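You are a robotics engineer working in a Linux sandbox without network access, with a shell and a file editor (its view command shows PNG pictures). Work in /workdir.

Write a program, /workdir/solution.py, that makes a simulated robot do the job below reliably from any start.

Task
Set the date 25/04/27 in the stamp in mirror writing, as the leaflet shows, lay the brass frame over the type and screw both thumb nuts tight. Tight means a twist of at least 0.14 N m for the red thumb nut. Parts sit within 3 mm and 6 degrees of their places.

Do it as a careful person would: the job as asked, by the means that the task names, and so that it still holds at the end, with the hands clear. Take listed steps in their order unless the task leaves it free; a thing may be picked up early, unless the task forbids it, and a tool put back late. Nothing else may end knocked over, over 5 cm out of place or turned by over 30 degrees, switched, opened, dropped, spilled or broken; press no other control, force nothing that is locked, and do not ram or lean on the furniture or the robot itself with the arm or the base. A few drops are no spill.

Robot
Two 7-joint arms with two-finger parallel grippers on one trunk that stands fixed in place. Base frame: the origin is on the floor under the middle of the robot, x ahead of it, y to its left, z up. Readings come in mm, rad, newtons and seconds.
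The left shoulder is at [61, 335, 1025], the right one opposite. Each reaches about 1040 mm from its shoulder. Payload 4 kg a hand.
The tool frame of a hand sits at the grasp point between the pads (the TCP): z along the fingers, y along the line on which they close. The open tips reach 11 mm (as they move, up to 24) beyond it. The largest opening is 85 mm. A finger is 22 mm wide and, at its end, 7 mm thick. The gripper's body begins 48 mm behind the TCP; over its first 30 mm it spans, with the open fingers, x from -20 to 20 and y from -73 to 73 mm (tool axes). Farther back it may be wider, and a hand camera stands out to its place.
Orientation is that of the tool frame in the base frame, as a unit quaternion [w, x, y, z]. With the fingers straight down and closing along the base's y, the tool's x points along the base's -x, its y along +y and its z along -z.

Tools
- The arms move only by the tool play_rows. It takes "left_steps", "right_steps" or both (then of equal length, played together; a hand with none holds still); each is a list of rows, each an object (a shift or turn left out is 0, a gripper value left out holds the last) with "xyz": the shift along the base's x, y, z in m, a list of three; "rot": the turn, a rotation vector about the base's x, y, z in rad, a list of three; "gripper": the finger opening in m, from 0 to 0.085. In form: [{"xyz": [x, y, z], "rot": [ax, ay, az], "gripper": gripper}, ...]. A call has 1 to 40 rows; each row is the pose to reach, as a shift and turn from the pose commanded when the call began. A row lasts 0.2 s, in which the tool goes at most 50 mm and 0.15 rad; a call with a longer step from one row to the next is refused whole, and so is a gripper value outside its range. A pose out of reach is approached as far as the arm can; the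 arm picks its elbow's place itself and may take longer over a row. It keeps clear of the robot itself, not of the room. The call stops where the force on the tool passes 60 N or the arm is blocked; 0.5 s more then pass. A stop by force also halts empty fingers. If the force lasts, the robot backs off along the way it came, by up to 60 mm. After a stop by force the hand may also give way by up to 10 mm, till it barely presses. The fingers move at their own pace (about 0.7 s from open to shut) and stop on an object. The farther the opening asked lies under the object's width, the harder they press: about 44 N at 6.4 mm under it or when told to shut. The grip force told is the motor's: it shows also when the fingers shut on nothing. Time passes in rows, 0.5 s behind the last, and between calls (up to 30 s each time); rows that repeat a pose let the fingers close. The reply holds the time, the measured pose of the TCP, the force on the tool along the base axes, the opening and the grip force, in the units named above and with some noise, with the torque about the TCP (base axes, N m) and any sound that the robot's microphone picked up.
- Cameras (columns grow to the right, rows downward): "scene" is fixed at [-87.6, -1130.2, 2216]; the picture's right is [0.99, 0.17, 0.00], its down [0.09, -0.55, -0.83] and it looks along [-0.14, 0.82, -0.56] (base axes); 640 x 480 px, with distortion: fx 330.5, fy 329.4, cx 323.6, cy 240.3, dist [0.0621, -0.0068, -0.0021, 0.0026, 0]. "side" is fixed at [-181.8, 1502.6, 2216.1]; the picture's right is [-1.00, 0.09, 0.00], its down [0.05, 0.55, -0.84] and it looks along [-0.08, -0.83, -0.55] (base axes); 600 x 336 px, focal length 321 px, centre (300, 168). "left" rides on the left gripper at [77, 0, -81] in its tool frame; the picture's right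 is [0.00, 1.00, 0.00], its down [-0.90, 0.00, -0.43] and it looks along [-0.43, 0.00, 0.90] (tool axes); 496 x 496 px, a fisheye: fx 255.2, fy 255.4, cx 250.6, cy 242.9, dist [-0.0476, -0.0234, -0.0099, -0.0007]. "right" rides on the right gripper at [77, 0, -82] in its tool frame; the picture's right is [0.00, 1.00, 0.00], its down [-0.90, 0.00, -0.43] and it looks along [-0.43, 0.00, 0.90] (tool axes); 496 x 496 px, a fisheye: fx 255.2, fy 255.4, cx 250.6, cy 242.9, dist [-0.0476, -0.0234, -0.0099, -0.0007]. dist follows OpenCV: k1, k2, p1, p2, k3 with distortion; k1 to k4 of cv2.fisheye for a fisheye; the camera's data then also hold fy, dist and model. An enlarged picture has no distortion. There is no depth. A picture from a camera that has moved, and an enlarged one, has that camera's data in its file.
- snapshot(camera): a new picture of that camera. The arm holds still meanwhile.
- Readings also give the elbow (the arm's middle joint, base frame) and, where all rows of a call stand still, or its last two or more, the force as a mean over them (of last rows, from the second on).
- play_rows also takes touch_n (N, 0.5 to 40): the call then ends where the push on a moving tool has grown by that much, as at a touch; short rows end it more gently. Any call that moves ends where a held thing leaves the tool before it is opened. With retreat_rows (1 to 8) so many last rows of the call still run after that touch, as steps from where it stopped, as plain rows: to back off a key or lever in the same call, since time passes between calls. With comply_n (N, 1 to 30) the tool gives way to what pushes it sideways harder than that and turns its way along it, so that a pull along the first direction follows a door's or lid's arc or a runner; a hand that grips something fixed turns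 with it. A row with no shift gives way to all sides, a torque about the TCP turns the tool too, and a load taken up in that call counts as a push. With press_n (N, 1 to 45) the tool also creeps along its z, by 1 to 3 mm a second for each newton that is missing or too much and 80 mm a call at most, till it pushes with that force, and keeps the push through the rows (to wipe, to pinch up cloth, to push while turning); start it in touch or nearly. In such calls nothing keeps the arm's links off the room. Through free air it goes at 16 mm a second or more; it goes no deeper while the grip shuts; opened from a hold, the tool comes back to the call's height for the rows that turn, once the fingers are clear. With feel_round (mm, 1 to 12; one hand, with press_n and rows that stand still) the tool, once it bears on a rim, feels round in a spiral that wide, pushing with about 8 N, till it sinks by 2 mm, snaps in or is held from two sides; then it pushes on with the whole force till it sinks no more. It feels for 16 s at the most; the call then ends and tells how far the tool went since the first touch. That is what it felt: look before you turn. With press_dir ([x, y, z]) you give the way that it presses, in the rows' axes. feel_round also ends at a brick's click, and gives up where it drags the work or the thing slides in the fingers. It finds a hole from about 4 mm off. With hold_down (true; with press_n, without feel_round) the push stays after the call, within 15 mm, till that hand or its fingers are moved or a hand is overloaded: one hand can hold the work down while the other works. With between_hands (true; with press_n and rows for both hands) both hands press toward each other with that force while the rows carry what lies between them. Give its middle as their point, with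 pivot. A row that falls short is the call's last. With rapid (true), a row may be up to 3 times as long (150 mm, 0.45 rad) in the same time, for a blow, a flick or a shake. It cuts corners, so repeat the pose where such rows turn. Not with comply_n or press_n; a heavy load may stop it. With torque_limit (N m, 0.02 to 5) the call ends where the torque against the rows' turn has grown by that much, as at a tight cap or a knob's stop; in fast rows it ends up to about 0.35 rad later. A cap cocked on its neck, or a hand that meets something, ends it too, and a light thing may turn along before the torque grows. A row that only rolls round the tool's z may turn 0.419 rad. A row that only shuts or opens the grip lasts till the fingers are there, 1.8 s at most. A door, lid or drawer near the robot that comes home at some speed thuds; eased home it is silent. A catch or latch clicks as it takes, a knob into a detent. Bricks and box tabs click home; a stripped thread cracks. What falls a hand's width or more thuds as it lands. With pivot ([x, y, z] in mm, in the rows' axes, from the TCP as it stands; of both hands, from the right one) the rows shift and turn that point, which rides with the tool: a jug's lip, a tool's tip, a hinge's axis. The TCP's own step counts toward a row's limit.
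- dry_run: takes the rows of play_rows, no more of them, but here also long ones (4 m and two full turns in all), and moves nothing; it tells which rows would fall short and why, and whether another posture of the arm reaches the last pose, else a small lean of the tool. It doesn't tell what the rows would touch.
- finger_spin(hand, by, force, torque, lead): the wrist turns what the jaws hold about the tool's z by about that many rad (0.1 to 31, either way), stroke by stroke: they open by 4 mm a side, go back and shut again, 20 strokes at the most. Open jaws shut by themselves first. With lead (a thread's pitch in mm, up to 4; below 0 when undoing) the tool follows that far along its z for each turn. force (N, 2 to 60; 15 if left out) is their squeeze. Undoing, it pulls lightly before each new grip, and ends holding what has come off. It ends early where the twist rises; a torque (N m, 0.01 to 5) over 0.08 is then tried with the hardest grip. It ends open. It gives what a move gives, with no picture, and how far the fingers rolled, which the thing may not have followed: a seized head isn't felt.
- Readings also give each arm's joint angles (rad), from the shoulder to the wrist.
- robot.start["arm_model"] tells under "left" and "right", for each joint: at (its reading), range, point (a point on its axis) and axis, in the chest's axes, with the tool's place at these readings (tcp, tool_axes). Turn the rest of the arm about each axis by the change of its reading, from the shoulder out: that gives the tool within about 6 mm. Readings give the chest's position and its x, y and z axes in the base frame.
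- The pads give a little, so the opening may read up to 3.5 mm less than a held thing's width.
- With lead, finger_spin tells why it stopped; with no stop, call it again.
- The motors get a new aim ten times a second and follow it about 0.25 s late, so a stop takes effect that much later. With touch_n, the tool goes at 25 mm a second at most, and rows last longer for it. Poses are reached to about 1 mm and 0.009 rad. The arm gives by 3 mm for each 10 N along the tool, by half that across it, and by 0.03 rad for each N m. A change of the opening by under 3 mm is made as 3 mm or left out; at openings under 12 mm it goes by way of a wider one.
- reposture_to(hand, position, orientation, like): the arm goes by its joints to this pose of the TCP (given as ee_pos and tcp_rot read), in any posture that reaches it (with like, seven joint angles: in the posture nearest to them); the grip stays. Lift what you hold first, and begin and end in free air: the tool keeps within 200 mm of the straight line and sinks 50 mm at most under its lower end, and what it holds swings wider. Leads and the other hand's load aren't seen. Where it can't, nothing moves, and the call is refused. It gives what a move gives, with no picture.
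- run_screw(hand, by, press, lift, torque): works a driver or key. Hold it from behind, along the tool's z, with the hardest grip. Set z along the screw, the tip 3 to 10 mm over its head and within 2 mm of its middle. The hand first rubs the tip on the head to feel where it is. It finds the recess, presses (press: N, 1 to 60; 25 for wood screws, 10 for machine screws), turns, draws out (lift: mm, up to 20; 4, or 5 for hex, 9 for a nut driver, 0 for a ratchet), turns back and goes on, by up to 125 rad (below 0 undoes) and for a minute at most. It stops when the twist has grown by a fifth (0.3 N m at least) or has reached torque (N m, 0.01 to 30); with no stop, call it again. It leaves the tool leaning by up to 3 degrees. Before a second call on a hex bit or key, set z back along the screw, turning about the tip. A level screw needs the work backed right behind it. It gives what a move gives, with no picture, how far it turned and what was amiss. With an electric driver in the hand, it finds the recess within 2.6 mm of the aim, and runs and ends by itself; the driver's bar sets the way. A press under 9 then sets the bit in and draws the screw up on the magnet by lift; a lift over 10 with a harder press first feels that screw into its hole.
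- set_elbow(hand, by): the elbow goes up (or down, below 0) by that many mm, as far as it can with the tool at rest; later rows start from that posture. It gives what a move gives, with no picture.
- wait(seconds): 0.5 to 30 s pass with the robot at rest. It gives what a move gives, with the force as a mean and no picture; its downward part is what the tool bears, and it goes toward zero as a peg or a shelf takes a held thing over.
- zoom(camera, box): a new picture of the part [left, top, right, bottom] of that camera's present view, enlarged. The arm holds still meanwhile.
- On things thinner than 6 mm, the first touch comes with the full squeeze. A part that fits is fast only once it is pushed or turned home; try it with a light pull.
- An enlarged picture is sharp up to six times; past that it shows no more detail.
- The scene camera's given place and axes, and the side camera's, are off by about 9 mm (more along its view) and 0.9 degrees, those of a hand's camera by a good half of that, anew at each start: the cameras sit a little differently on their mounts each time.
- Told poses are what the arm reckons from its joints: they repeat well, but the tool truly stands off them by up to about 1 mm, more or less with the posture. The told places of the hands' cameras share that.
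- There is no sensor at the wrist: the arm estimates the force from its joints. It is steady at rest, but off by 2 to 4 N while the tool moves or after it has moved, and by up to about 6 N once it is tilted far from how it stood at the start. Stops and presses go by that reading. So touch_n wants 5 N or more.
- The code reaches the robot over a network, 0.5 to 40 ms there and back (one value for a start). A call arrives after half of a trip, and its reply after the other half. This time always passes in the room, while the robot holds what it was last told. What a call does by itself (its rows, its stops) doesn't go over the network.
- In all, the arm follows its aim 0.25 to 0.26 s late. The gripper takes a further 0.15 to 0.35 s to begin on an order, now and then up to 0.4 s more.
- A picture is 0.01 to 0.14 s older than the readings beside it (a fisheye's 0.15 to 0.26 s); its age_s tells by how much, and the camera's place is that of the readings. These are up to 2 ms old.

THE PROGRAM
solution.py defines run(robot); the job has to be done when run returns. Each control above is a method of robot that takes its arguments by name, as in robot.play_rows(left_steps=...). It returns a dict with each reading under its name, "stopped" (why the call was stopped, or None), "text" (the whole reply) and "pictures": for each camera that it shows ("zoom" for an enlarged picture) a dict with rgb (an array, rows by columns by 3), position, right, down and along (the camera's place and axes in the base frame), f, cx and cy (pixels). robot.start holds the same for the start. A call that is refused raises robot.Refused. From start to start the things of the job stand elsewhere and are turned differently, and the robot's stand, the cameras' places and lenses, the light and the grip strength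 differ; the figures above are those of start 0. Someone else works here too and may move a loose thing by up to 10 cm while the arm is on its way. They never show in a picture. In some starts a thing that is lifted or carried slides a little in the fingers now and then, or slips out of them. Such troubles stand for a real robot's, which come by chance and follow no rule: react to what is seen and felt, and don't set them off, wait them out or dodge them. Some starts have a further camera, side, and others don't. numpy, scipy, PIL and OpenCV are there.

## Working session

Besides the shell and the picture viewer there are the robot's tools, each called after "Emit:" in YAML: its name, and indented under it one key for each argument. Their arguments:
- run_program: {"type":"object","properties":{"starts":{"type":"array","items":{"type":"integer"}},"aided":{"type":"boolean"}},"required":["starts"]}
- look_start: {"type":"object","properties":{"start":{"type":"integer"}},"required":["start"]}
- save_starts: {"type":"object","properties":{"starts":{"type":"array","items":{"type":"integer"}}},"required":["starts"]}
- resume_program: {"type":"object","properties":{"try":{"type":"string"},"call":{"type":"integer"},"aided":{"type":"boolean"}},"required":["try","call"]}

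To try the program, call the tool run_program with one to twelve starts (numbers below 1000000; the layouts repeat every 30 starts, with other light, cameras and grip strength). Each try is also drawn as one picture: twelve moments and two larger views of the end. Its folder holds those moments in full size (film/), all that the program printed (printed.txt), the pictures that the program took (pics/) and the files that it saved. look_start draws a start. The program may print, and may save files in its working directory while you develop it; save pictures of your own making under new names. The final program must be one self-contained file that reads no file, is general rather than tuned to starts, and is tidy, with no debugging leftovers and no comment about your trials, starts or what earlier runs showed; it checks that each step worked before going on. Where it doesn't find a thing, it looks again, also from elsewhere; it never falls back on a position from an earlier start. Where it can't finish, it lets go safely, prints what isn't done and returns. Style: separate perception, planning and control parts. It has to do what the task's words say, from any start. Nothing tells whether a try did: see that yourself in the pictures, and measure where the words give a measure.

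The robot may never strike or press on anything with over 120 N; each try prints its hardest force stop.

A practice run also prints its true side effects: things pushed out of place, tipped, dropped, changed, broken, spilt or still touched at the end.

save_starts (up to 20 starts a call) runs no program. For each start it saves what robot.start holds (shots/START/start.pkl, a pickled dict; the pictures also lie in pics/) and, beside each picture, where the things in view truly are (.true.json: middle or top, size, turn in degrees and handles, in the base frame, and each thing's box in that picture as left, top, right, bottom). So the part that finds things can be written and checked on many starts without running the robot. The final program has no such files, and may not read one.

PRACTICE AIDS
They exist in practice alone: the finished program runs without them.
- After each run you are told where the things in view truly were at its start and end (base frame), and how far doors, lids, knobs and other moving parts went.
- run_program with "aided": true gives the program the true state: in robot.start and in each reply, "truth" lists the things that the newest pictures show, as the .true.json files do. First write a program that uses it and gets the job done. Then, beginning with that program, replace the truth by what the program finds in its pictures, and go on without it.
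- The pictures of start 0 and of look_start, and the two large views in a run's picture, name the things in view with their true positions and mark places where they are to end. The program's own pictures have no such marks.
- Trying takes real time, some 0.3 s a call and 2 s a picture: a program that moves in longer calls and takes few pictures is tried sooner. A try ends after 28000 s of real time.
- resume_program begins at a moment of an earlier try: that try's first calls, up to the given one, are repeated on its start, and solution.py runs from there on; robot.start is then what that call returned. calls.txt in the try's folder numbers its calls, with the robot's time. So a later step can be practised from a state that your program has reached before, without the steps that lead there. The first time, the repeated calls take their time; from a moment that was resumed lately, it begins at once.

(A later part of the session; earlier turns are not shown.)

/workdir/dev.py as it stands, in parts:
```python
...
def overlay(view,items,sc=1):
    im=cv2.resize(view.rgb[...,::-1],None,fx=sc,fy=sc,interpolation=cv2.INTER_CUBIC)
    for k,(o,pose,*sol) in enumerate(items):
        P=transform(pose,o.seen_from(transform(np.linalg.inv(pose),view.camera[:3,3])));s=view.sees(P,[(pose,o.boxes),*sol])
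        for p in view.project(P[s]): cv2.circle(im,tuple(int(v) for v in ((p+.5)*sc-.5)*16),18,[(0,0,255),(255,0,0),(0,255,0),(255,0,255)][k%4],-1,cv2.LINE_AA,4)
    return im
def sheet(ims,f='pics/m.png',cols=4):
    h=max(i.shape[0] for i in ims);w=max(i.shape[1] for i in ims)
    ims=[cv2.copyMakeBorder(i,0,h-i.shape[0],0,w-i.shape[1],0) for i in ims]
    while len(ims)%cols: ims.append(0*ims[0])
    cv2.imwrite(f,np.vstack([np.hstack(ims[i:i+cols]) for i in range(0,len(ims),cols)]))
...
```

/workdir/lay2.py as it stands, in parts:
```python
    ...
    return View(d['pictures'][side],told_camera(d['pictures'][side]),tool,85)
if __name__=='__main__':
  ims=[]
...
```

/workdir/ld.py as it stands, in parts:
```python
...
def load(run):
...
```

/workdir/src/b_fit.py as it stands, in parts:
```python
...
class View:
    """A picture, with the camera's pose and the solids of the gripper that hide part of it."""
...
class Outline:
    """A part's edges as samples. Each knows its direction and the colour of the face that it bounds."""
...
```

```bash
cd /workdir && cat src/b_fit.py src/c_find.py; cat dev.py ld.py; ls runs | tail -20
```

```text
# ======================================================================================
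# Perception: pictures, outlines of the parts, and fitting the one to the other
# ======================================================================================

BRIGHT, DARK = (0.58, 0.58, 0.58), (-0.58, -0.58, -0.58)
WHITE, RED, ANY = (0.0, 0.3, 1.0), (0.8, -0.9, -0.3), (0.0, 0.0, 0.0)


class View:
    """A picture, with the camera's pose and the solids of the gripper that hide part of it."""

    def __init__(self, picture, camera, tool, opening):
        self.rgb = picture["rgb"]
        self.lens = picture
        self.camera, self.tool, self.opening = camera, tool, opening
        self.solids = [(tool, gripper_boxes(opening))]

    def project(self, points):
        return project(self.lens, self.camera, points)

    def sees(self, points, solids=(), border=3):
        pixels = self.project(points)
        height, width = self.rgb.shape[:2]
        seen = np.all((pixels > border) & (pixels < [width - 1 - border, height - 1 - border]), axis=1)
        if is_fisheye(self.lens):
            seen &= np.hypot(*(pixels - [self.lens["cx"], self.lens["cy"]]).T) < 0.47 * width
        for pose, boxes in [*self.solids, *solids]:
            seen[seen] = ~blocked(self.camera[:3, 3], points[seen], pose, boxes)
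        return seen

    def pixels_per_mm(self, point):
        return self.lens["f"] / max(20.0, (point - self.camera[:3, 3]) @ self.camera[:3, 2])


def is_fisheye(lens):
    return lens.get("model") == "fisheye"


def project(lens, camera, points):
    x, y, z = ((points - camera[:3, 3]) @ camera[:3, :3]).T
    if is_fisheye(lens):
        radius = np.hypot(x, y) + 1e-9
        angle = np.minimum(np.arctan2(radius, z), 1.3)
        scale = angle * np.polyval([*lens["dist"][::-1], 1.0], angle ** 2) / radius
    else:
        scale = 1.0 / np.maximum(z, 1e-3)
    return np.stack([lens["cx"] + lens["f"] * x * scale,
                     lens["cy"] + lens.get("fy", lens["f"]) * y * scale], axis=1)


def blocked(eye, points, pose, boxes):
    """Which of the points lie behind one of the boxes (given in the axes of `pose`)."""
    inverse = np.linalg.inv(pose)
    start = transform(inverse, eye)
    rays = transform(inverse, points) - start
    rays[np.abs(rays) < 1e-9] = 1e-9
    hidden = np.zeros(len(points), bool)
    for low, high in boxes:
        first, second = (np.array(low) - start) / rays, (np.array(high) - start) / rays
        enter, leave = np.minimum(first, second).max(axis=1), np.maximum(first, second).min(axis=1)
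        hidden |= (enter < leave) & (enter < 1.0) & (leave > 0.0)
    return hidden


def with_mirrored(boxes):
    return boxes + [((low[0], -high[1], low[2]), (high[0], -low[1], high[2])) for low, high in boxes]


def finger_boxes(opening):
    half, tip = opening / 2, tip_length(opening)
    return with_mirrored([((-11.5, half - 0.2, tip - 38), (11.5, half + 7.5, tip - 1)),
                          ((-9, half + 6, tip - 40), (9, half + 17, tip - 7)),
                          ((-21, half + 1, tip - 56), (21, half + 30, tip - 37))])


def gripper_boxes(opening):
    links = with_mirrored([((-21, opening / 4, -62), (21, 76, tip_length(opening) - 50))])
    return finger_boxes(opening) + links + [((-40, -45, -140), (40, 45, -56))]


class Outline:
    """A part's edges as samples. Each knows its direction and the colour of the face that it bounds."""

    def __init__(self, boxes=()):
        self.boxes = list(boxes)
        self.points, self.tangents, self.inward, self.colours, self.walls = (np.zeros((0, 3)) for _ in range(5))

    def add(self, points, tangents, inward, colour, wall):
        """Where a `wall` of the face's own colour is in sight below an edge, its foot is the edge."""
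        for name, values in (("points", points), ("tangents", tangents), ("inward", inward),
                             ("colours", colour), ("walls", -wall * UP)):
            setattr(self, name, np.vstack([getattr(self, name), np.broadcast_to(values, points.shape)]))

    def line(self, start, end, count, inward=UP, colour=ANY, wall=0.0):
        start, end = np.array(start, float), np.array(end, float)
        shares = (np.arange(count)[:, None] + 1.0) / (count + 1)
        self.add(start + (end - start) * shares, (end - start) / np.linalg.norm(end - start), inward, colour, wall)

    def rectangle(self, centre, half, counts, colour=ANY, wall=0.0):
        (x, y, z), (a, b) = centre, half
        for side in (-1, 1):
            self.line((x - a, y + side * b, z), (x + a, y + side * b, z), counts[0], (0, -side, 0), colour, wall)
            self.line((x + side * a, y - b, z), (x + side * a, y + b, z), counts[1], (-side, 0, 0), colour, wall)

    def circle(self, centre, radius, count, colour=ANY, wall=0.0):
        angles = np.linspace(0, 2 * np.pi, count, endpoint=False)
        outward = np.stack([np.cos(angles), np.sin(angles), 0 * angles], axis=1)
        self.add(centre + radius * outward, np.cross(UP, outward), -outward, colour, wall)

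    def include(self, other, place, edges=True):
        """Adds another part at this place; without its edges it only hides what lies behind it."""
        self.boxes += [(np.add(low, place[:3, 3]), np.add(high, place[:3, 3])) for low, high in other.boxes]
        if edges:
            self.points = np.vstack([self.points, other.points + place[:3, 3]])
            for name in ("tangents", "inward", "colours", "walls"):
                setattr(self, name, np.vstack([getattr(self, name), getattr(other, name)]))

    def seen_from(self, eye):
        """The samples' places for a camera at `eye`, in the part's axes."""
        facing = np.sum((eye - self.points) * self.inward, axis=1) < 0
        return self.points + self.walls * facing[:, None]


def finger_outline(opening):
    outline, tip = Outline(), tip_length(opening)
    for side in (-1, 1):
        face, out = side * (opening / 2 + 0.1), np.array([0, side, 0])
        rubber, back = face + side * 1.4, face + side * 6.4
        outline.line((11, rubber, tip - 38), (11, rubber, tip - 5), 14, out, BRIGHT)
        outline.line((11, back, tip - 37), (11, back, tip - 14), 10, -out, BRIGHT)
        outline.line((11, rubber, tip - 37.7), (11, back, tip - 37.7), 5)
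        outline.line((10, face, tip - 2.35), (10, back, tip - 2.35), 6, -UP)
        outline.line((-11, face, tip - 30), (-11, face, tip - 5), 10, (1, 0, 0), DARK)
        outline.line((-6, face, tip), (6, face, tip), 5, -UP, DARK)
    return outline


def stud_outline():
    outline = Outline([((-3.5, -3.5, 0.5), (3.5, 3.5, STUD_HEIGHT - 1.5))])
    outline.circle((0, 0, STUD_HEIGHT), 2.0, 12)
    return outline


def face_outline():
    (a, b), foot = STEM_HALF, FOOT_HALF[1]
    outline = Outline([((0.6 - a, 0.6 - b, -STEM_HEIGHT), (a - 0.6, b - 0.6, -0.6)),
                       ((0.6 - a, 0.6 - foot, 0.6 - TYPE_HEIGHT), (a - 0.6, foot - 0.6, -0.6 - STEM_HEIGHT))])
    outline.rectangle((0, 0, 0), (6.95, 8.4), (7, 8), WHITE, wall=0.8)
    return outline


def type_outline():
    outline, (a, foot) = face_outline(), FOOT_HALF
    for side in (-1, 1):
        x, bottom = side * (a - 0.1), 0.4 - TYPE_HEIGHT
        outline.line((x, -foot, bottom), (x, foot, bottom), 10)
        for y in (0.2 - foot, foot - 0.2):
            outline.line((x, y, bottom), (x, y, -STEM_HEIGHT), 6)
    return outline


def frame_outline():
    (a, b), (c, d), low = FRAME_HALF, WINDOW_HALF, 0.6 - FRAME_THICKNESS
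    outline = Outline([((0.6 - a, d + 0.6, low), (a - 0.6, b - 0.7, -0.6)),
                       ((0.6 - a, 0.7 - b, low), (a - 0.6, -d - 0.6, -0.6)),
                       ((c + 0.6, -d - 1, low), (a - 0.7, d + 1, -0.6)),
                       ((0.7 - a, -d - 1, low), (-c - 0.6, d + 1, -0.6))])
    outline.rectangle((0, 0, 0), (103.7, 17.75), (44, 10))
    outline.rectangle((0, 0, 0), WINDOW_HALF, (30, 6))
    for x in (-STUD_X, STUD_X):
        outline.circle((x, 0, 0), 3.75, 16)
    return outline


def nut_outline():
    outline = Outline([((-a, -b, -NUT_HEIGHT + 1), (a, b, -1)) for a, b in ((9, 4), (4, 9), (7, 7))])
    outline.circle((0, 0, 0), 10.45, 28, RED, wall=NUT_HEIGHT - 0.7)
    outline.circle((0, 0, 0), 5.2, 18)
    outline.circle((0, 0, 0), 3.27, 14, DARK)
    return outline


STUD, FACE, TYPE, FRAME, NUT = stud_outline(), face_outline(), type_outline(), frame_outline(), nut_outline()


def stamp_outline(types=0, frame=False, nuts=()):
    """The holder with its first so many types, perhaps the frame, and nuts at these ends."""
    outline = Outline()
    if frame:
        outline.include(FRAME, make_pose(FRAME_SEAT * UP))
    else:
        outline.rectangle((0, 0, 0), (102.84, 18.77), (40, 10))
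    for index in range(types):
        outline.include(FACE, type_seat(index), edges=types == len(DATE))
    for index in range(types, len(DATE)):
        outline.rectangle((type_seat(index)[0, 3], 0, 0), POCKET_HALF, (3, 5), DARK)
    for end in (-1, 1):
        if end in nuts:
            outline.boxes.append(((end * STUD_X - 11, -11, FRAME_SEAT), (end * STUD_X + 11, 11, THREAD_START)))
        else:
            outline.include(STUD, nut_seat(end, 0))
    return outline


class EdgeSearch:
    """How strong an edge one picture shows at each distance from the expected edges of a part."""

    def __init__(self, view, outline, pose, reach, solids):
        local = outline.seen_from(transform(np.linalg.inv(pose), view.camera[:3, 3]))
        points = transform(pose, local)
        seen = view.sees(points, [*solids, (pose, outline.boxes)])
        points, local = points[seen], local[seen]
        self.count = len(points)
        if not self.count:
            return
        self.scale = view.pixels_per_mm(points.mean(axis=0))
        pixels = view.project(points)

        def pixel_motion(directions):
            return (view.project(points + 0.01 * directions @ pose[:3, :3].T) - pixels) / 0.01

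        along = pixel_motion(outline.tangents[seen])
        along /= np.linalg.norm(along, axis=1, keepdims=True) + 1e-9
        normal = np.stack([-along[:, 1], along[:, 0]], axis=1)
        normal *= np.where(np.sum(normal * pixel_motion(outline.inward[seen]), axis=1) < 0, -1, 1)[:, None]
        by_shift = np.stack([np.sum(normal * pixel_motion(axis), axis=1) for axis in np.eye(3)], axis=1)
        self.jacobian = np.hstack([by_shift, np.cross(local, by_shift)])

        span = max(2.5, reach * self.scale)
        self.step = max(0.4, span / 40)
        offsets = np.arange(-np.ceil(span / self.step) - 1, np.ceil(span / self.step) + 1.5) * self.step
        blur = max(0.9, 0.7 * self.step)
        image = cv2.GaussianBlur(np.sqrt(view.rgb.astype(np.float32) + 4), (0, 0), blur)
        values = 0.0
        for aside in np.array([-1, 0, 1]) * np.clip(0.25 * self.scale, 0.7, 2.0):
            grid = (pixels + aside * along)[:, None] + offsets[:, None] * normal[:, None]
            values = values + cv2.remap(image, grid.astype(np.float32), None, cv2.INTER_LINEAR,
                                        borderMode=cv2.BORDER_REPLICATE) / 3
        slope = (values[:, 2:] - values[:, :-2]) * blur / self.step
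        colours = outline.colours[seen]
        strength = np.where(colours.any(axis=1)[:, None], np.einsum("nmc,nc->nm", slope, colours).clip(0),
                            np.linalg.norm(slope, axis=2))
        self.offsets, self.raw = offsets[1:-1], strength
        self.strength = strength / (strength + 1.0)

    def support(self, deltas):
        """The summed edge strength under the outline after each of these nudges."""
        columns = np.rint((deltas @ self.jacobian.T - self.offsets[0]) / self.step).astype(int)
        inside = (columns >= 0) & (columns < len(self.offsets))
        return (self.strength[np.arange(self.count), columns * inside] * inside).sum(axis=1)

    def nearest(self, width):
        """Each sample's offset to the best edge near it, in pixels, and that edge's strength."""
        raw, rows = self.raw, np.arange(self.count)
        peaks = (raw[:, 1:-1] >= raw[:, :-2]) & (raw[:, 1:-1] > raw[:, 2:])
        scores = peaks * self.strength[:, 1:-1] * np.exp(-0.5 * (self.offsets[1:-1] / width) ** 2)
        best = scores.argmax(axis=1) + 1
        before, here, after = (raw[rows, best + k] for k in (-1, 0, 1))
        between = np.clip(0.5 * (after - before) / (2 * here - before - after + 1e-9), -0.5, 0.5)
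        return self.offsets[best] + between * self.step, self.strength[rows, best] * (scores.max(axis=1) > 0)


class Fit:
    """A fitted pose, the share of the visible samples that found their edge, and their number."""

    def __init__(self, pose, quality, count):
        self.pose, self.quality, self.count = pose, quality, count
        self.good = quality >= 0.6 and count >= 12


def edge_searches(views, outline, pose, reach, solids):
    searches = [EdgeSearch(view, outline, pose, reach, solids) for view in views]
    return [search for search in searches if search.count]


def sweep_pose(views, outline, pose, ranges, solids=()):
    """Tries a grid of nudges within `ranges` and returns the pose whose edges are best supported."""
    ranges = np.array(ranges, float)
    size = np.linalg.norm(outline.points, axis=1).max()
    extents = ranges * [1, 1, 1, size, size, size]
    searches = edge_searches(views, outline, pose, np.linalg.norm(extents) + 0.5, solids)
    step = max(0.15, (np.prod(2 * extents[extents > 0]) / 6000) ** (1 / np.count_nonzero(extents)))
    axes = [np.linspace(-limit, limit, 2 * int(np.ceil(extent / step)) + 1) for limit, extent in zip(ranges, extents)]
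    deltas = np.stack(np.meshgrid(*axes), axis=-1).reshape(-1, 6)
    if not searches:
        return pose
    return pose @ nudge(deltas[sum(search.support(deltas) for search in searches).argmax()])


def fit_pose(views, outline, pose, freedom, solids=(), prior=None, widths=(0.8, 0.5, 0.3, 0.2, 0.2)):
    """Draws the outline onto the edges in the pictures; `freedom` is the prior's spread per axis."""
    prior = pose if prior is None else prior
    stiffness = 1.0 / np.maximum(freedom, [1e-4, 1e-4, 1e-4, 1e-7, 1e-7, 1e-7]) ** 2
    quality, count = 0.0, 0
    for width in widths:
        matrix, vector, hits = np.diag(stiffness), stiffness * difference(pose, prior), []
        for search in edge_searches(views, outline, pose, 2.5 * width, solids):
            pixels = max(1.0, width * search.scale)
            offsets, strength = search.nearest(pixels)
            noise = np.hypot(0.6, 0.1 * search.scale)
            weights = strength / (1 + (1.5 * offsets / pixels) ** 2) ** 2 / noise ** 2
            matrix += search.jacobian.T @ (weights[:, None] * search.jacobian)
            vector += search.jacobian.T @ (weights * offsets)
            hits.extend((strength > 0.2) & (np.abs(offsets) < max(0.8, 0.3 * search.scale)))
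        if not hits:
            break
        pose = pose @ nudge(np.linalg.solve(matrix, vector))
        quality, count = float(np.mean(hits)), len(hits)
< truncated lines 309-321 >
...utline, guess, *far, solids)
        wider = measure(view, outline, wider.pose, np.divide(far[0], 4), far[1], solids)
        if wider.good and wider.quality > fit.quality + 0.1:
            return wider
    return fit


def fit_fingers(views):
    """Where the told camera sees the open fingers; this shows how it really sits on its mount."""
    outline, tool = finger_outline(views[0].opening), views[0].tool
    for view in views:
        view.solids = []
    pose = sweep_pose(views, outline, tool, [18, 18, 18, 0, 0, 0])
    pose = sweep_pose(views, outline, pose, [3, 3, 3, 0, 0, 0])
    return fit_pose(views, outline, pose, [10, 10, 10, 0.012, 0.012, 0.012], prior=tool,
                    widths=(0.8, 0.6, 0.4, 0.3, 0.2, 0.15, 0.15))


# ======================================================================================
# Perception: finding the mat and the parts on it
# ======================================================================================

SOLID = (0, 0)            # a shape without a hole


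class TopView:
    """Pictures redrawn on a level plane. Columns run along the x of `pose`, rows against its y."""

    def __init__(self, views, pose, half, step, solids=()):
        self.pose, self.step = pose, step
        self.middle = np.floor(np.array(half) / step)
        columns, rows = np.meshgrid(*(np.arange(2 * count + 1) for count in self.middle))
        points = self.place(np.stack([columns.ravel(), rows.ravel()], axis=1))
        total, weights = np.zeros((*rows.shape, 3)), np.zeros((*rows.shape, 1))
        for view in views:
            nearness = 200.0 / np.linalg.norm(points - view.camera[:3, 3], axis=1)
            weight = (view.sees(points, solids) * nearness ** 8).reshape(weights.shape)
            blur = np.clip(0.35 * step * view.pixels_per_mm(pose[:3, 3]), 0.3, 3.0)
            pixels = view.project(points).reshape(*rows.shape, 2).astype(np.float32)
            picture = cv2.GaussianBlur(view.rgb.astype(np.float32), (0, 0), blur)
            total += weight * cv2.remap(picture, pixels, None, cv2.INTER_LINEAR)
            weights += weight
        self.seen = weights[..., 0] > 0
        self.rgb = (total / np.maximum(weights, 1e-12)).astype(np.float32)

    def place(self, pixels):
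        flat = (np.asarray(pixels, float) - self.middle) * [self.step, -self.step]
        return transform(self.pose, np.concatenate([flat, np.zeros_like(flat[..., :1])], axis=-1))

    def pixel(self, points):
        return transform(np.linalg.inv(self.pose), points)[..., :2] / [self.step, -self.step] + self.middle


def tints(rgb):
    """How much greener than red, and than blue, each pixel is, whatever its brightness."""
    logs = np.log(rgb + 8.0)
    return logs[..., 1] - logs[..., 0], logs[..., 1] - logs[..., 2]


def disc(radius):
    return cv2.getStructuringElement(cv2.MORPH_ELLIPSE, (2 * int(radius) + 1,) * 2)


def mat_mask(top):
    """The pixels that show the green mat, judged against the neutral surfaces in the same picture."""
    over_red, over_blue = tints(cv2.GaussianBlur(top.rgb, (0, 0), 1.0))
    pale = top.seen & (top.rgb[..., 1] > 50) & (np.abs(over_red - over_blue) < 0.3)
    if not pale.any():
        return pale
    green = over_red + over_blue
    neutral, greenest = np.percentile(green[pale], [20, 97])
    mask = pale & (green > neutral + max(0.045, 0.55 * (greenest - neutral))) & (green < greenest + 0.1)
    return cv2.morphologyEx(mask.astype(np.uint8), cv2.MORPH_OPEN, disc(8 / top.step)) > 0


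def shape_mask(step, yaw, half, hole):
    """A rectangle with a rectangular hole, turned by `yaw`, as weights that add up to one."""
    count = int(np.hypot(*half) / step) + 1
    right, up = np.meshgrid(np.arange(-count, count + 1) * step, np.arange(count, -count - 1, -1) * step)
    x, y = np.abs(right * np.cos(yaw) + up * np.sin(yaw)), np.abs(up * np.cos(yaw) - right * np.sin(yaw))
    inside, cut = (np.clip(np.minimum(a - x, b - y) / step + 0.5, 0, 1) for a, b in (half, hole))
    mask = inside * (1 - cut * (hole[0] > 0))
    return (mask / mask.sum()).astype(np.float32)


def match_shape(top, terms, yaw_step, count=1, apart=40.0):
    """The best places, as (score, pose), for a pattern whose terms are (weight, map, half, hole)."""
    best = np.full(top.seen.shape, -np.inf, np.float32)
    yaws = np.zeros_like(best)
    for yaw in np.arange(0, np.pi, yaw_step):
        score = sum(weight * cv2.filter2D(values.astype(np.float32), -1, shape_mask(top.step, yaw, half, hole),
                                          borderType=cv2.BORDER_CONSTANT)
                    for weight, values, half, hole in terms)
        yaws[score > best] = yaw
        best = np.maximum(best, score)
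    found = []
    for _ in range(count):
        _, score, _, pixel = cv2.minMaxLoc(best)
        found.append((score, level_pose(top.place(pixel), yaw_of(top.pose) + yaws[pixel[::-1]])))
        cv2.circle(best, pixel, int(apart / top.step), -1e6, -1)
    return found


def facing(pose, yaw):
    """The pose of a part that looks the same from both ends, with its x nearest to `yaw`."""
    return pose if abs(wrap(yaw_of(pose) - yaw)) <= np.pi / 2 else pose @ level_pose([0, 0, 0], np.pi)


def find_mat(views):
    """The pose of the mat's free part: x to the right along its front edge, y away from the robot."""
    tops = [TopView([view], level_pose([500, 0, TABLE_HEIGHT]), (600, 1000), 6.0) for view in views]
    green = np.any([mat_mask(top) for top in tops], axis=0)
    wider = (MAT_HALF[0] + 50, MAT_HALF[1] + 50)
    score, pose = match_shape(tops[0], [(1, green, MAT_HALF, SOLID), (-1, green, wider, MAT_HALF)], 0.03)[0]
    return facing(pose, np.arctan2(pose[1, 3], pose[0, 3]) - np.pi / 2) if score > 0.2 else None


def ramp(values, low, high):
    return np.clip((values - low) / (high - low), 0, 1)


class Survey:
    """Finds the parts roughly, by their shapes and by their colours relative to the mat's."""

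    def __init__(self, views, mat):
        self.mat, self.views = mat, []
        for view in views:
            top = TopView([view], mat, MAT_HALF, 6.0)
            gain = 160.0 / np.median(top.rgb[top.seen], axis=0) if top.seen.any() else 1.0
            self.views.append(View({**view.lens, "rgb": view.rgb * gain}, view.camera, view.tool, view.opening))

    def colours(self, height, step, solids=()):
        """A top view at this height over the table, with how red, yellow and dark each pixel is."""
        top = TopView(self.views, self.mat @ make_pose([BESIDE_MAT / 2, 0, height]),
                      (MAT_HALF[0] + BESIDE_MAT / 2 + 10, MAT_HALF[1] + 10), step, solids)
        over_red, over_blue = tints(top.rgb)
        return top, -over_red * top.seen, over_blue * top.seen, -np.log((top.rgb[..., 1] + 8) / 168) * top.seen

    def best(self, top, terms, least, count):
        found = match_shape(top, terms, 0.035, count)
        return [facing(pose, yaw_of(self.mat)) for score, pose in found if score > least]

    def racks(self):
        top, red, yellow, _ = self.colours(RACK_FLOOR, 3.0)
        wood = ramp(np.minimum(red, yellow), 0.06, 0.14)
        return self.best(top, [(1, wood, RACK_HALF, SOLID), (-1, wood, np.add(RACK_HALF, 10), RACK_HALF)], 0.45, 1)

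    def holders(self):
        top, red, yellow, dark = self.colours(HOLDER_HEIGHT, 2.5)
        steel = ramp(yellow, 0.08, -0.03) * ramp(red, -0.02, 0.04) * ramp(dark, 0.8, 0.4)
        row, ends = (72, POCKET_HALF[1]), ((102, 17), (74, 30))
        return self.best(top, [(1, ramp(dark, 0.3, 1.0), row, SOLID), (1, steel, *ends),
                               (-1, ramp(dark, 0.3, 1.0), *ends), (-0.5, steel, (118, 17), (106, 30))], 0.7, 2)

    def frames(self, height=REST_HEIGHT + FRAME_THICKNESS):
        top, red, yellow, _ = self.colours(height, 2.5)
        brass = ramp(yellow - 0.7 * red, 0.12, 0.35)
        return self.best(top, [(1, brass, FRAME_HALF, WINDOW_HALF),
                               (-1, brass, np.add(FRAME_HALF, 10), np.add(FRAME_HALF, 3))], 0.4, 2)

    def nuts(self, solids=()):
        top, red, yellow, dark = self.colours(NUT_HEIGHT, 1.5, solids)
        paint = ramp(red - np.maximum(yellow, 0), 0.2, 0.5) * ramp(dark, 1.7, 1.3)
        found = match_shape(top, [(1, paint, (9, 9), (3, 3)), (-1, paint, (20, 20), (14, 14))], np.pi, 4, 15.0)
        return [pose for score, pose in found if score > 0.35]


def oval(y, a, b):
    return [(a * np.sin(angle), y + b * np.cos(angle)) for angle in np.linspace(0, 2 * np.pi, 17)]


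# The characters' strokes, as they print.
STROKES = {
    "0": oval(0, 4.1, 6.0),
    "1": [(-2.7, 3.2), (1, 6), (1, -6)],
    "2": [(-3.8, 3.5), (-2.4, 5.3), (0, 6), (2.6, 5), (3.7, 2.6), (2.6, 0.4), (-4.1, -5.8), (3.8, -5.8)],
    "3": [(-3.4, 4.7), (-0.5, 6), (2.5, 4.9), (3.1, 2.8), (1.2, 0.5), (-0.6, 0.3), (1.7, -0.1), (3.8, -2.6),
          (2.5, -5.2), (-0.5, -6.1), (-4, -4.2)],
    "4": [(1.7, -6), (1.7, 6), (-4.8, -2.4), (4, -2.4)],
    "5": [(3.5, 5.8), (-2.8, 5.8), (-3.2, 0.3), (0, 1.1), (3, 0.1), (4.2, -2.5), (3, -5), (0, -6.1), (-3.2, -4.7)],
    "7": [(-3.8, 5.8), (4.1, 5.8), (-1, -6)],
    "8": oval(3.1, 3.4, 2.8)[:9] + oval(-2.9, 4.0, 3.1) + oval(3.1, 3.4, 2.8)[8:],
    "/": [(2.5, 6), (-2.5, -6)],
}
FACE_STEP = 0.5


def face_picture(strokes):
    """A type's face as it looks from above: the character mirrored, black on white."""
    picture = np.ones((31 * 5, 25 * 5), np.float32)
    points = np.array(strokes) * -5 / FACE_STEP + [62, 77]
    cv2.polylines(picture, [np.rint(points).astype(np.int32)], False, 0.0, int(9.5 / FACE_STEP))
    return cv2.GaussianBlur(cv2.resize(picture, (25, 31), interpolation=cv2.INTER_AREA), (0, 0), 0.7)


FACES = {character: face_picture(strokes) for character, strokes in STROKES.items()}


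def read_face(top, pixel, yaws):
    """The best (score, character, pose) for a type's face near this pixel of a top view."""
    grey, best = top.rgb.mean(axis=2), (-1.0, None, None)
    for yaw in yaws:
        c, s = np.cos(yaw), np.sin(yaw)
        warp = np.array([[c, s, pixel[0] - 18 * c - 21 * s], [-s, c, pixel[1] + 18 * s - 21 * c]])
        patch = cv2.warpAffine(grey, warp, (37, 43), flags=cv2.INTER_LINEAR | cv2.WARP_INVERSE_MAP)
        for character, face in FACES.items():
            _, score, _, (x, y) = cv2.minMaxLoc(cv2.matchTemplate(patch, face, cv2.TM_CCOEFF_NORMED))
            score += 0.03 * c       # characters that look the same upside down count as upright
            if score > best[0]:
                best = (score, character, level_pose(top.place(warp @ [x + 12, y + 15, 1]), yaw_of(top.pose) + yaw))
    return best


def read_types(views, pose, half):
    """The (character, pose) of all types whose faces lie in a rectangle around `pose`, at its height."""
    top = TopView(views, pose, half, FACE_STEP)
    blue = cv2.GaussianBlur(top.rgb[..., 2], (0, 0), 0.8)
    shade = blue / (cv2.morphologyEx(blue, cv2.MORPH_CLOSE, disc(2.5 / FACE_STEP)) + 1)
    found, tried = [], []
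    for level in (0.7, 0.55, 0.8, 0.4):
        ink = (top.seen & (shade < level)).astype(np.uint8)
        for left, upper, width, height, area in cv2.connectedComponentsWithStats(ink)[2][1:]:
            middle = np.array([left + (width - 1) / 2, upper + (height - 1) / 2])
            if (not 9 < max(width, height) * FACE_STEP < 19 or area * FACE_STEP ** 2 < 14
                    or any(np.linalg.norm(middle - other) < radius for other, radius in tried)):
                continue
            score, character, place = read_face(top, middle, np.radians(np.arange(0, 360, 6)))
            tried.append((middle, (10.0 if score > 0.86 else 1.5) / FACE_STEP))
            if score > 0.86:
                found.append((character, place))
    return found


def shows_character(view, pose, character):
    """Whether the face at this pose bears the character, the right way up."""
    top = TopView([view], pose, (12, 12), FACE_STEP)
    score, read, _ = read_face(top, top.middle, [0.0])
    return read == character and score > 0.8


import numpy as np,pickle,cv2,glob,sys
np.set_printoptions(suppress=True,linewidth=200,precision=2)
for f in sorted(glob.glob('/workdir/src/[a-h]_*.py')): exec(compile(open(f).read(),f,'exec'))
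def told(p): return make_pose(p['position'],np.array([p['right'],p['down'],p['along']]).T)
def zview(n,run,opening=85.2,corr=np.eye(4)):
    d=pickle.load(open(f'{run}/z_{n}.pkl','rb'));tool=make_pose(d['p'],d['R'])
    return View(d['pic'],tool@corr@np.linalg.inv(tool)@told(d['pic']),tool,opening)
def overlay(view,items,sc=1):
    im=cv2.resize(view.rgb[...,::-1],None,fx=sc,fy=sc,interpolation=cv2.INTER_CUBIC)
    for k,(o,pose,*sol) in enumerate(items):
        P=transform(pose,o.seen_from(transform(np.linalg.inv(pose),view.camera[:3,3])));s=view.sees(P,[(pose,o.boxes),*sol])
        for p in view.project(P[s]): cv2.circle(im,tuple(int(v) for v in ((p+.5)*sc-.5)*16),18,[(0,0,255),(255,0,0),(0,255,0),(255,0,255)][k%4],-1,cv2.LINE_AA,4)
    return im
def sheet(ims,f='pics/m.png',cols=4):
    h=max(i.shape[0] for i in ims);w=max(i.shape[1] for i in ims)
    ims=[cv2.copyMakeBorder(i,0,h-i.shape[0],0,w-i.shape[1],0) for i in ims]
    while len(ims)%cols: ims.append(0*ims[0])
    cv2.imwrite(f,np.vstack([np.hstack(ims[i:i+cols]) for i in range(0,len(ims),cols)]))
def show(p): return np.r_[p[:3,3],np.degrees(Rotation.from_matrix(p[:3,:3]).as_euler('xyz'))]
from dev import *
import os
def rd(o,side):
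    w,x,y,z=o[side+'_tcp_rot'];return make_pose(o[side+'_ee_pos'],Rotation.from_quat([x,y,z,w]).as_matrix())
def load(run):
    L=pickle.load(open(f'runs/{run}/log.pkl','rb'));out=[];truth={}
    last=L[0][2];st=last
    for i,(n,k,o) in enumerate(L):
        for t in (o.get('truth') or []): truth[t['name'],tuple(t['centre'])]=t
        if n in('snapshot','zoom'):
            side=k['camera'];pic=o['pictures']['zoom' if n=='zoom' else side]
            tm=np.linalg.inv(rd(st,side))@told_camera(st['pictures'][side])
            tool=make_pose(rd(last,side)[:3,3],told_camera(pic)[:3,:3]@tm[:3,:3].T)
            v=View(pic,tool@tm,tool,last[side+'_gripper_width']);v.idx=i;v.kind=n;v.side=side;out.append(v)
        elif n!='dry_run': last=o
    return L,out,list(truth.values())
RUNS=[f'010_start{s}' for s in (30,31,33,36,39,42,44,45,47,50,53,57)]
def calib(V,verbose=False):
    Z=[v for v in V if v.kind=='zoom'][:2];o=finger_outline(Z[0].opening)
    for v in Z:v.solids=[]
    p=sweep_pose(Z,o,Z[0].tool,[17,17,17,0,0,0]);p=sweep_pose(Z,o,p,[3,3,3,0,0,0])
    f=fit_pose(Z,o,p,[10,10,10,.012,.012,.012],prior=Z[0].tool,widths=(.8,.6,.4,.3,.2,.15,.15))
    if verbose:print('cal',show(np.linalg.inv(Z[0].tool)@f.pose),round(f.quality,2),f.count)
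    mount=np.linalg.inv(f.pose)@Z[0].camera
    for v in V: v.camera=v.tool@mount
    return f
003_start0
004_start11
005_start11
006_start11
007_start11
008_start11
009_start11
010_start30
010_start31
010_start33
010_start36
010_start39
010_start42
010_start44
010_start45
010_start47
010_start50
010_start53
010_start57
```

Emit:
run_program:
  starts: [71,60,69]

```text
start 71: the program ran to its end; ended at 105 s after 77 calls; force stops 0; side effects: none; picture: runs/011_start71/film.png
truly, at the start (base frame, mm): date stamp holder middle [416.0, 593.0, 745.0], turned -46.0 degrees; zero type middle [211.0, 655.0, 744.0], turned -45.0 degrees; two type middle [266.0, 601.0, 744.0], turned -45.0 degrees; two type middle [293.0, 575.0, 744.0], turned -45.0 degrees; four type middle [347.0, 521.0, 744.0], turned -45.0 degrees; five type middle [172.0, 615.0, 744.0], turned -45.0 degrees; seven type middle [199.0, 588.0, 744.0], turned -45.0 degrees; slash type middle [253.0, 535.0, 744.0], turned -45.0 degrees; slash type middle [280.0, 508.0, 744.0], turned -45.0 degrees; brass clamp frame middle [479.0, 391.0, 732.0], turned -42.0 degrees; red thumb nut middle [525.0, 590.0, 726.0], turned 131.0 degrees; red thumb nut middle [556.0, 448.0, 726.0], turned 80.0 degrees; three type middle [320.0, 548.0, 744.0], turned -45.0 degrees; eight type middle [226.0, 561.0, 744.0], turned -45.0 degrees; type rack middle [259.0, 568.0, 726.0], turned -45.0 degrees; one type middle [238.0, 628.0, 744.0], turned -45.0 degrees
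truly, at the end (base frame, mm): date stamp holder middle [416.0, 593.0, 745.0], turned -46.0 degrees; zero type middle [211.0, 655.0, 744.0], turned -45.0 degrees; two type middle [460.0, 548.0, 760.0], turned -46.0 degrees; two type middle [266.0, 666.0, 731.0], turned 79.0 degrees; four type middle [347.0, 521.0, 744.0], turned -45.0 degrees; five type middle [172.0, 615.0, 744.0], turned -45.0 degrees; seven type middle [199.0, 588.0, 744.0], turned -45.0 degrees; slash type middle [253.0, 535.0, 744.0], turned -45.0 degrees; slash type middle [280.0, 508.0, 744.0], turned -45.0 degrees; brass clamp frame middle [479.0, 391.0, 732.0], turned -42.0 degrees; red thumb nut middle [525.0, 590.0, 726.0], turned 131.0 degrees; red thumb nut middle [556.0, 448.0, 726.0], turned 80.0 degrees; three type middle [320.0, 548.0, 744.0], turned -45.0 degrees; frame rest middle [479.0, 391.0, 725.0], turned -42.0 degrees; type rack middle [259.0, 568.0, 726.0], turned -45.0 degrees; eight type middle [226.0, 561.0, 744.0], turned -45.0 degrees
#27 set_type: the type does not sit in its pocket
#43 set_type: the arm was stopped: stopped in row 7 (left hand): the held thing left the tool; the commanded pose is now the measured one
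#54 set_type: no type '2' is to be seen
#65 set_type: no type '2' is to be seen
#76 set_type: no type '2' is to be seen
#76 Stopped: gave up after 5 tries. Not done: setting the characters 25/04/27, laying the frame, putting on both nuts, tightening the nuts.

start 60: the program ran to its end; ended at 152 s after 104 calls; force stops 1, the hardest at 60 N; side effects: none; picture: runs/011_start60/film.png
truly, at the start (base frame, mm): date stamp holder middle [760.0, 163.0, 745.0], turned 92.0 degrees; zero type middle [686.0, 389.0, 744.0], turned -93.0 degrees; two type middle [682.0, 313.0, 744.0], turned -93.0 degrees; two type middle [680.0, 275.0, 744.0], turned -93.0 degrees; four type middle [676.0, 199.0, 744.0], turned -93.0 degrees; five type middle [630.0, 392.0, 744.0], turned -93.0 degrees; seven type middle [628.0, 354.0, 744.0], turned -93.0 degrees; slash type middle [624.0, 278.0, 744.0], turned -93.0 degrees; slash type middle [622.0, 240.0, 744.0], turned -93.0 degrees; brass clamp frame middle [613.0, 49.0, 732.0], turned -99.0 degrees; red thumb nut middle [767.0, 331.0, 726.0], turned -19.0 degrees; red thumb nut middle [819.0, 1.0, 726.0], turned 159.0 degrees; eight type middle [626.0, 316.0, 744.0], turned -93.0 degrees; drinking water tap middle [270.0, 465.0, 807.0], turned to 0.0 degrees (shut 0.0, open 25.0); one type middle [684.0, 351.0, 744.0], turned -93.0 degrees; type rack middle [653.0, 296.0, 726.0], turned -93.0 degrees
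truly, at the end (base frame, mm): date stamp holder middle [736.0, 166.0, 745.0], turned 80.0 degrees; zero type middle [686.0, 389.0, 744.0], turned -93.0 degrees; two type middle [689.0, 26.0, 736.0], turned -100.0 degrees; two type middle [725.0, 104.0, 760.0], turned -100.0 degrees; four type middle [676.0, 199.0, 744.0], turned -93.0 degrees; five type middle [630.0, 392.0, 744.0], turned -93.0 degrees; seven type middle [628.0, 354.0, 744.0], turned -93.0 degrees; slash type middle [624.0, 278.0, 744.0], turned -93.0 degrees; slash type middle [622.0, 240.0, 744.0], turned -93.0 degrees; brass clamp frame middle [613.0, 49.0, 732.0], turned -99.0 degrees; red thumb nut middle [819.0, 1.0, 726.0], turned 159.0 degrees; frame rest middle [613.0, 49.0, 725.0], turned -99.0 degrees; three type middle [678.0, 237.0, 744.0], turned -93.0 degrees; type rack middle [653.0, 296.0, 726.0], turned -93.0 degrees; eight type middle [626.0, 316.0, 744.0], turned -93.0 degrees; one type middle [684.0, 351.0, 744.0], turned -93.0 degrees
truly, parts that move: drinking water tap turns from 0 (shut) to 25 (open) degrees: 0 at the start, 0 to 0 on the way, 0 at the end
#36 set_type: the type does not sit in its pocket
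#56 set_type: the arm did not get to its goal
#70 set_type: the arm did not get to its goal
#84 set_type: the arm was stopped: stopped in row 3 (left hand): the force on the tool passed its limit at 60 N (the readings are from after the stop); the commanded pose is now the measured one
#97 set_type: the arm did not get to its goal
#97 Stopped: gave up after 5 tries. Not done: setting the characters 25/04/27, laying the frame, putting on both nuts, tightening the nuts.

start 69: the program ran to its end; ended at 132 s after 93 calls; force stops 3, the hardest at 79 N; side effects: none; picture: runs/011_start69/film.png
truly, at the start (base frame, mm): date stamp holder middle [643.0, -431.0, 745.0], turned 26.0 degrees; zero type middle [685.0, -249.0, 744.0], turned -138.0 degrees; two type middle [629.0, -300.0, 744.0], turned -138.0 degrees; two type middle [601.0, -326.0, 744.0], turned -138.0 degrees; four type middle [545.0, -377.0, 744.0], turned -138.0 degrees; five type middle [647.0, -208.0, 744.0], turned -138.0 degrees; seven type middle [619.0, -233.0, 744.0], turned -138.0 degrees; slash type middle [563.0, -285.0, 744.0], turned -138.0 degrees; slash type middle [535.0, -310.0, 744.0], turned -138.0 degrees; brass clamp frame middle [398.0, -438.0, 732.0], turned -120.0 degrees; red thumb nut middle [517.0, -520.0, 726.0], turned -84.0 degrees; red thumb nut middle [495.0, -478.0, 726.0], turned -34.0 degrees; drinking water tap middle [449.0, 138.0, 807.0], turned to 0.0 degrees (shut 0.0, open 25.0); mailer leaflet middle [475.0, -821.0, 853.0], turned 45.0 degrees; frame rest middle [398.0, -438.0, 725.0], turned -120.0 degrees; three type middle [573.0, -352.0, 744.0], turned -138.0 degrees
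truly, at the end (base frame, mm): date stamp holder middle [643.0, -431.0, 745.0], turned 26.0 degrees; zero type middle [685.0, -249.0, 744.0], turned -138.0 degrees; two type middle [587.0, -459.0, 760.0], turned -154.0 degrees; two type middle [487.0, -417.0, 736.0], turned -154.0 degrees; four type middle [545.0, -377.0, 744.0], turned -138.0 degrees; five type middle [647.0, -208.0, 744.0], turned -138.0 degrees; seven type middle [619.0, -233.0, 744.0], turned -138.0 degrees; slash type middle [563.0, -285.0, 744.0], turned -138.0 degrees; slash type middle [535.0, -310.0, 744.0], turned -138.0 degrees; brass clamp frame middle [398.0, -438.0, 732.0], turned -120.0 degrees; red thumb nut middle [517.0, -520.0, 726.0], turned -84.0 degrees; red thumb nut middle [495.0, -478.0, 726.0], turned -34.0 degrees; three type middle [573.0, -352.0, 744.0], turned -138.0 degrees; frame rest middle [398.0, -438.0, 725.0], turned -120.0 degrees; eight type middle [591.0, -259.0, 744.0], turned -138.0 degrees; type rack middle [596.0, -293.0, 726.0], turned -138.0 degrees
truly, parts that move: drinking water tap turns from 0 (shut) to 25 (open) degrees: 0 at the start, 0 to 0 on the way, 0 at the end
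#28 set_type: the type does not sit in its pocket
#48 set_type: the arm did not get to its goal
#62 set_type: the arm was stopped: stopped in row 3 (right hand): the force on the tool passed its limit at 61 N (the readings are from after the stop); the commanded pose is now the measured one
#75 set_type: the arm was stopped: stopped in row 3 (right hand): the force on the tool passed its limit at 61 N (the readings are from after the stop); the commanded pose is now the measured one
#88 set_type: the arm was stopped: stopped in row 2 (right hand): the force on the tool passed its limit at 79 N (the readings are from after the stop); the commanded pose is now the measured one
#88 Stopped: gave up after 5 tries. Not done: setting the characters 25/04/27, laying the frame, putting on both nuts, tightening the nuts.
```

```bash
cd /workdir && head -70 runs/011_start71/log.txt | cut -c1-260; grep -n -A3 "check_type" runs/011_start6*/log.txt | cut -c1-220
```

```text
> do []
> take_position []
  #1 t=3.0 play_rows {'right_steps': 7} p=[263.1, -109.2, 1075.2] F=[0.6, 1.2, -2.9] T=[-0.18, 0.15, -0.1] w=85.1 g=0.0 j=[0.79, -0.02, -0.03, 1.78, -0.0, 1.38, 2.32] 
  #2 t=5.1 play_rows {'left_steps': 8} p=[258.2, 610.2, 929.5] F=[0.4, 1.0, 0.7] T=[-0.19, 0.32, -0.12] w=85.1 g=0.0 j=[-0.9, 0.23, 0.07, 2.01, -0.02, 0.9, -1.34] 
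> calibrate []
  #3 zoom {'camera': 'left', 'box': [75, 253, 197, 410]}
  #4 zoom {'camera': 'left', 'box': [304, 253, 427, 410]}
< calibrate True
> look_round []
  #5 t=6.4 play_rows {'left_steps': 3} p=[258.4, 610.2, 929.7] F=[0.3, 1.0, 0.7] T=[-0.17, 0.31, -0.11] w=85.1 g=0.1 j=[-0.9, 0.23, 0.07, 2.01, -0.02, 0.9, -1.34] 
  #6 snapshot {'camera': 'left'}
  #7 t=8.3 play_rows {'left_steps': 7} p=[386.9, 469.4, 929.6] F=[-0.3, 0.1, -0.1] T=[-0.12, 0.01, -0.06] w=85.1 g=0.0 j=[-0.45, 0.26, -0.05, 1.97, 0.02, 0.91, -1.93] 
  #8 snapshot {'camera': 'left'}
  #9 t=10.2 play_rows {'left_steps': 7} p=[514.1, 329.2, 929.7] F=[-0.4, 0.6, -0.1] T=[-0.07, 0.27, -0.05] w=85.1 g=0.1 j=[-0.09, 0.46, -0.13, 1.66, 0.07, 1.03, -2.38] 
  #10 snapshot {'camera': 'left'}
> find_holder []
> look_at_holder []
  #11 t=14.2 play_rows {'left_steps': 10} p=[413.5, 592.7, 838.3] F=[-0.1, 0.9, 0.6] T=[-0.27, 0.17, -0.06] w=85.1 g=0.0 j=[-0.7, 0.57, -0.09, 1.82, 0.07, 0.74, -1.76] 
  #12 zoom {'camera': 'left', 'box': [193, 74, 307, 366]}
    fit0 STAMP [415.38 592.79 753.36  -0.     0.   -46.14] d [ 1.21  1.43 -0.24 -0.    0.   -0.5 ] q=0.93 n=250
    fit1 STAMP [415.44 592.7  753.44  -0.     0.   -46.14] d [ 0.1  -0.01  0.08 -0.    0.   -0.  ] q=0.89 n=250
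< look_at_holder True
> bring_holder_near []
> set_type [0]
> pick_type ['2']
> read_rack []
  #13 t=17.7 play_rows {'left_steps': 6} p=[295.6, 530.4, 889.1] F=[0.2, -0.7, 1.8] T=[0.12, 0.16, -0.01] w=85.1 g=0.0 j=[-0.77, 0.24, -0.07, 2.17, 0.02, 0.73, -1.7] 
  #14 zoom {'camera': 'left', 'box': [180, 38, 321, 179]}
  #15 zoom {'camera': 'left', 'box': [179, 156, 322, 291]}
  #16 t=22.7 play_rows {'left_steps': 8} p=[263.8, 602.3, 791.4] F=[0.5, 1.2, 2.2] T=[-0.42, 0.05, -0.04] w=30.0 g=0.1 j=[-0.96, 0.53, -0.04, 2.19, 0.04, 0.42, -1.48] 
  #17 zoom {'camera': 'left', 'box': [210, 240, 289, 313]}
    fit2 TYPE [265.55 600.55 758.41   0.    -0.   -44.76] d [ 0.03  0.2  -0.43  0.   -0.   -1.13] q=1.00 n=57
  #18 t=24.5 play_rows {'left_steps': 6, 'touch_n': 14.0} p=[263.7, 602.7, 769.1] F=[0.0, -0.2, 0.9] T=[-0.06, 0.2, 0.01] w=30.0 g=0.1 j=[-0.96, 0.59, -0.03, 2.21, 0.04, 0.34, -1.46] 
  #19 t=25.8 play_rows {'left_steps': 1} p=[263.7, 602.7, 769.1] F=[0.0, 0.0, 1.0] T=[-0.08, 0.21, 0.01] w=16.6 g=39.6 j=[-0.96, 0.59, -0.03, 2.21, 0.04, 0.34, -1.46] 
> insert_type []
> align [37.0]
  #20 t=29.0 play_rows {'left_steps': 13} p=[457.3, 549.2, 822.9] F=[-0.8, 1.7, 0.3] T=[-0.15, -0.04, -0.21] w=16.6 g=39.9 j=[-0.55, 0.62, -0.05, 1.79, 0.03, 0.73, -1.85] 
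  #21 zoom {'camera': 'left', 'box': [187, 184, 313, 337]}
    fit3 TYPE [459.05 547.35 812.1   -0.23  -0.59 -46.31] d [-0.32  0.03 -0.11  0.01 -0.42 -0.01] q=0.85 n=34
    fit4 STAMP [415.9  593.28 753.51  -0.     0.   -46.24] d [-0.1   0.73  0.07  0.    0.   -0.1 ] q=0.95 n=79
> align [16.5]
  #22 t=30.2 play_rows {'left_steps': 3} p=[457.7, 549.7, 802.4] F=[0.5, 0.7, 0.7] T=[-0.14, 0.02, -0.09] w=16.6 g=40.0 j=[-0.53, 0.66, -0.04, 1.8, 0.04, 0.68, -1.86] 
  #23 zoom {'camera': 'left', 'box': [193, 202, 307, 329]}
    fit5 TYPE [459.21 548.03 791.62  -0.17  -0.21 -46.29] d [-0.19 -0.06  0.04 -0.01 -0.11  0.02] q=0.91 n=34
    fit6 STAMP [415.7  593.47 753.3   -0.     0.   -46.23] d [-0.28 -0.01 -0.2  -0.    0.    0.  ] q=0.88 n=64
> lower [2.0]
  #24 t=33.6 play_rows {'left_steps': 14, 'touch_n': 5.0} p=[457.8, 549.5, 785.2] F=[-1.3, 1.2, 4.9] T=[-0.39, 0.22, -0.11] w=16.6 g=40.0 j=[-0.53, 0.7, -0.03, 1.82, 0.03, 0.63, -1.85] 
< lower -0.39372567735415487
  #25 t=34.5 play_rows {'left_steps': 1} p=[457.8, 549.3, 783.4] F=[0.0, 2.0, 1.4] T=[-0.4, 0.26, 0.09] w=25.5 g=0.0 j=[-0.52, 0.7, -0.02, 1.82, 0.04, 0.63, -1.86] 
> check_type [0]
  #26 t=35.6 play_rows {'left_steps': 3} p=[457.8, 550.0, 819.2] F=[1.0, 1.5, -0.1] T=[-0.34, 0.31, -0.29] w=25.5 g=0.0 j=[-0.54, 0.63, -0.05, 1.79, 0.05, 0.72, -1.87] 
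  #27 zoom {'camera': 'left', 'box': [207, 202, 292, 298]}
    fit7 FACE [460.14 549.08 774.96  -0.     0.   -45.88] d [-0.2   1.38  0.16 -0.   -0.    0.35] q=0.50 n=30
!! set_type: the type does not sit in its pocket
> look_round []
  #28 t=38.0 play_rows {'left_steps': 9} p=[336.5, 613.5, 930.2] F=[1.2, 2.1, -0.3] T=[-0.36, 0.29, -0.19] w=84.7 g=0.1 j=[-0.82, 0.34, -0.02, 1.85, 0.01, 0.95, -1.52] 
  #29 snapshot {'camera': 'left'}
  #30 t=40.0 play_rows {'left_steps': 7} p=[465.0, 473.2, 929.7] F=[-1.1, -1.5, 0.7] T=[0.26, -0.05, -0.09] w=84.7 g=0.1 j=[-0.42, 0.41, -0.1, 1.74, 0.06, 0.99, -2.02] 
  #31 snapshot {'camera': 'left'}
  #32 t=41.9 play_rows {'left_steps': 7} p=[592.6, 332.6, 930.0] F=[0.7, 0.8, 1.6] T=[-0.15, 0.27, -0.15] w=84.7 g=0.0 j=[-0.08, 0.63, -0.13, 1.36, 0.09, 1.16, -2.37] 
  #33 snapshot {'camera': 'left'}
> find_holder []
> look_at_holder []
  #34 t=45.8 play_rows {'left_steps': 11} p=[413.4, 592.6, 838.2] F=[-0.1, -1.1, 2.1] T=[0.02, 0.03, -0.02] w=84.7 g=0.0 j=[-0.72, 0.58, -0.11, 1.82, 0.09, 0.75, -1.78] 
  #35 zoom {'camera': 'left', 'box': [194, 74, 308, 366]}
    fit8 STAMP [415.39 592.83 753.16  -0.     0.   -46.09] d [ 1.18  1.47 -0.28 -0.    0.   -0.45] q=0.85 n=250
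    fit9 STAMP [415.44 592.78 753.15  -0.     0.   -46.09] d [ 0.06 -0.   -0.01 -0.    0.   -0.  ] q=0.82 n=250
< look_at_holder True
> set_type [0]
> pick_type ['2']
runs/011_start60/log.txt:71:> check_type [0]
runs/011_start60/log.txt-72-  #35 t=54.3 play_rows {'left_steps': 3} p=[727.9, 105.1, 819.1] F=[1.0, -1.5, 1.1] T=[0.16, 0.11, -0.03] w=26.1 g=0.1 j=[0.44, 1.21, 0.48, 0.54, -0.45, 1.44, -1.6] 
runs/011_start60/log.txt-73-  #36 zoom {'camera': 'left', 'box': [210, 209, 290, 300]}
runs/011_start60/log.txt-74-    fit14 FACE [728.27 102.68 774.56  -0.    -0.   -98.96] d [-0.25  1.01 -0.83 -0.    0.    0.12] q=0.47 n=30
--
runs/011_start69/log.txt:53:> check_type [0]
runs/011_start69/log.txt-54-  #27 t=42.0 play_rows {'right_steps': 3} p=[588.7, -458.0, 820.7] F=[-0.1, -0.9, -1.0] T=[0.06, -0.01, 0.02] w=25.9 g=0.1 j=[-0.41, 0.8, -0.3, 1.45, 0.26, 0.92, 0.48] 
runs/011_start69/log.txt-55-  #28 zoom {'camera': 'right', 'box': [208, 190, 293, 287]}
runs/011_start69/log.txt-56-    fit9 FACE [ 587.45 -459.84  774.92    0.      0.   -153.92] d [-0.53  1.25 -0.72  0.   -0.    0.53] q=0.53 n=30
```

```bash
cd /workdir && cat > fv.py <<'EOF'
from dev import *
def loadfits(run):
    L=pickle.load(open(f'runs/{run}/log.pkl','rb'));F=pickle.load(open(f'runs/{run}/fits.pkl','rb'));return L,F
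def getfit(L,F,i):
    idx,n,cam,tool,op,od,guess,pose,ranges,freedom,solids=F[i]
    while L[idx][0] not in('zoom','snapshot'): idx-=1
    nm,k,o=L[idx];pic=o['pictures']['zoom' if nm=='zoom' else k['camera']]
    v=View(pic,cam,tool,op);ol=Outline();ol.__dict__.update(od)
    return v,n,ol,guess,pose,ranges,freedom,solids
if __name__=='__main__':
    ims=[]
    for a in sys.argv[1:]:
        run,ids=a.split(':');L,F=loadfits(run)
        for i in ids.split(','):
            v,n,ol,guess,pose,ranges,freedom,solids=getfit(L,F,int(i))
            sc=min(2,640/max(v.rgb.shape[:2]))
            im=overlay(v,[(ol,pose,*solids)],sc);cv2.putText(im,f'{run[4:]} {i} {n}',(3,14),0,.45,(255,255,0),1);ims.append(im)
    sheet(ims,cols=min(3,len(ims)))
EOF
python3 fv.py 011_start71:7 011_start60:14 011_start69:9
```

```text
(no output)
```

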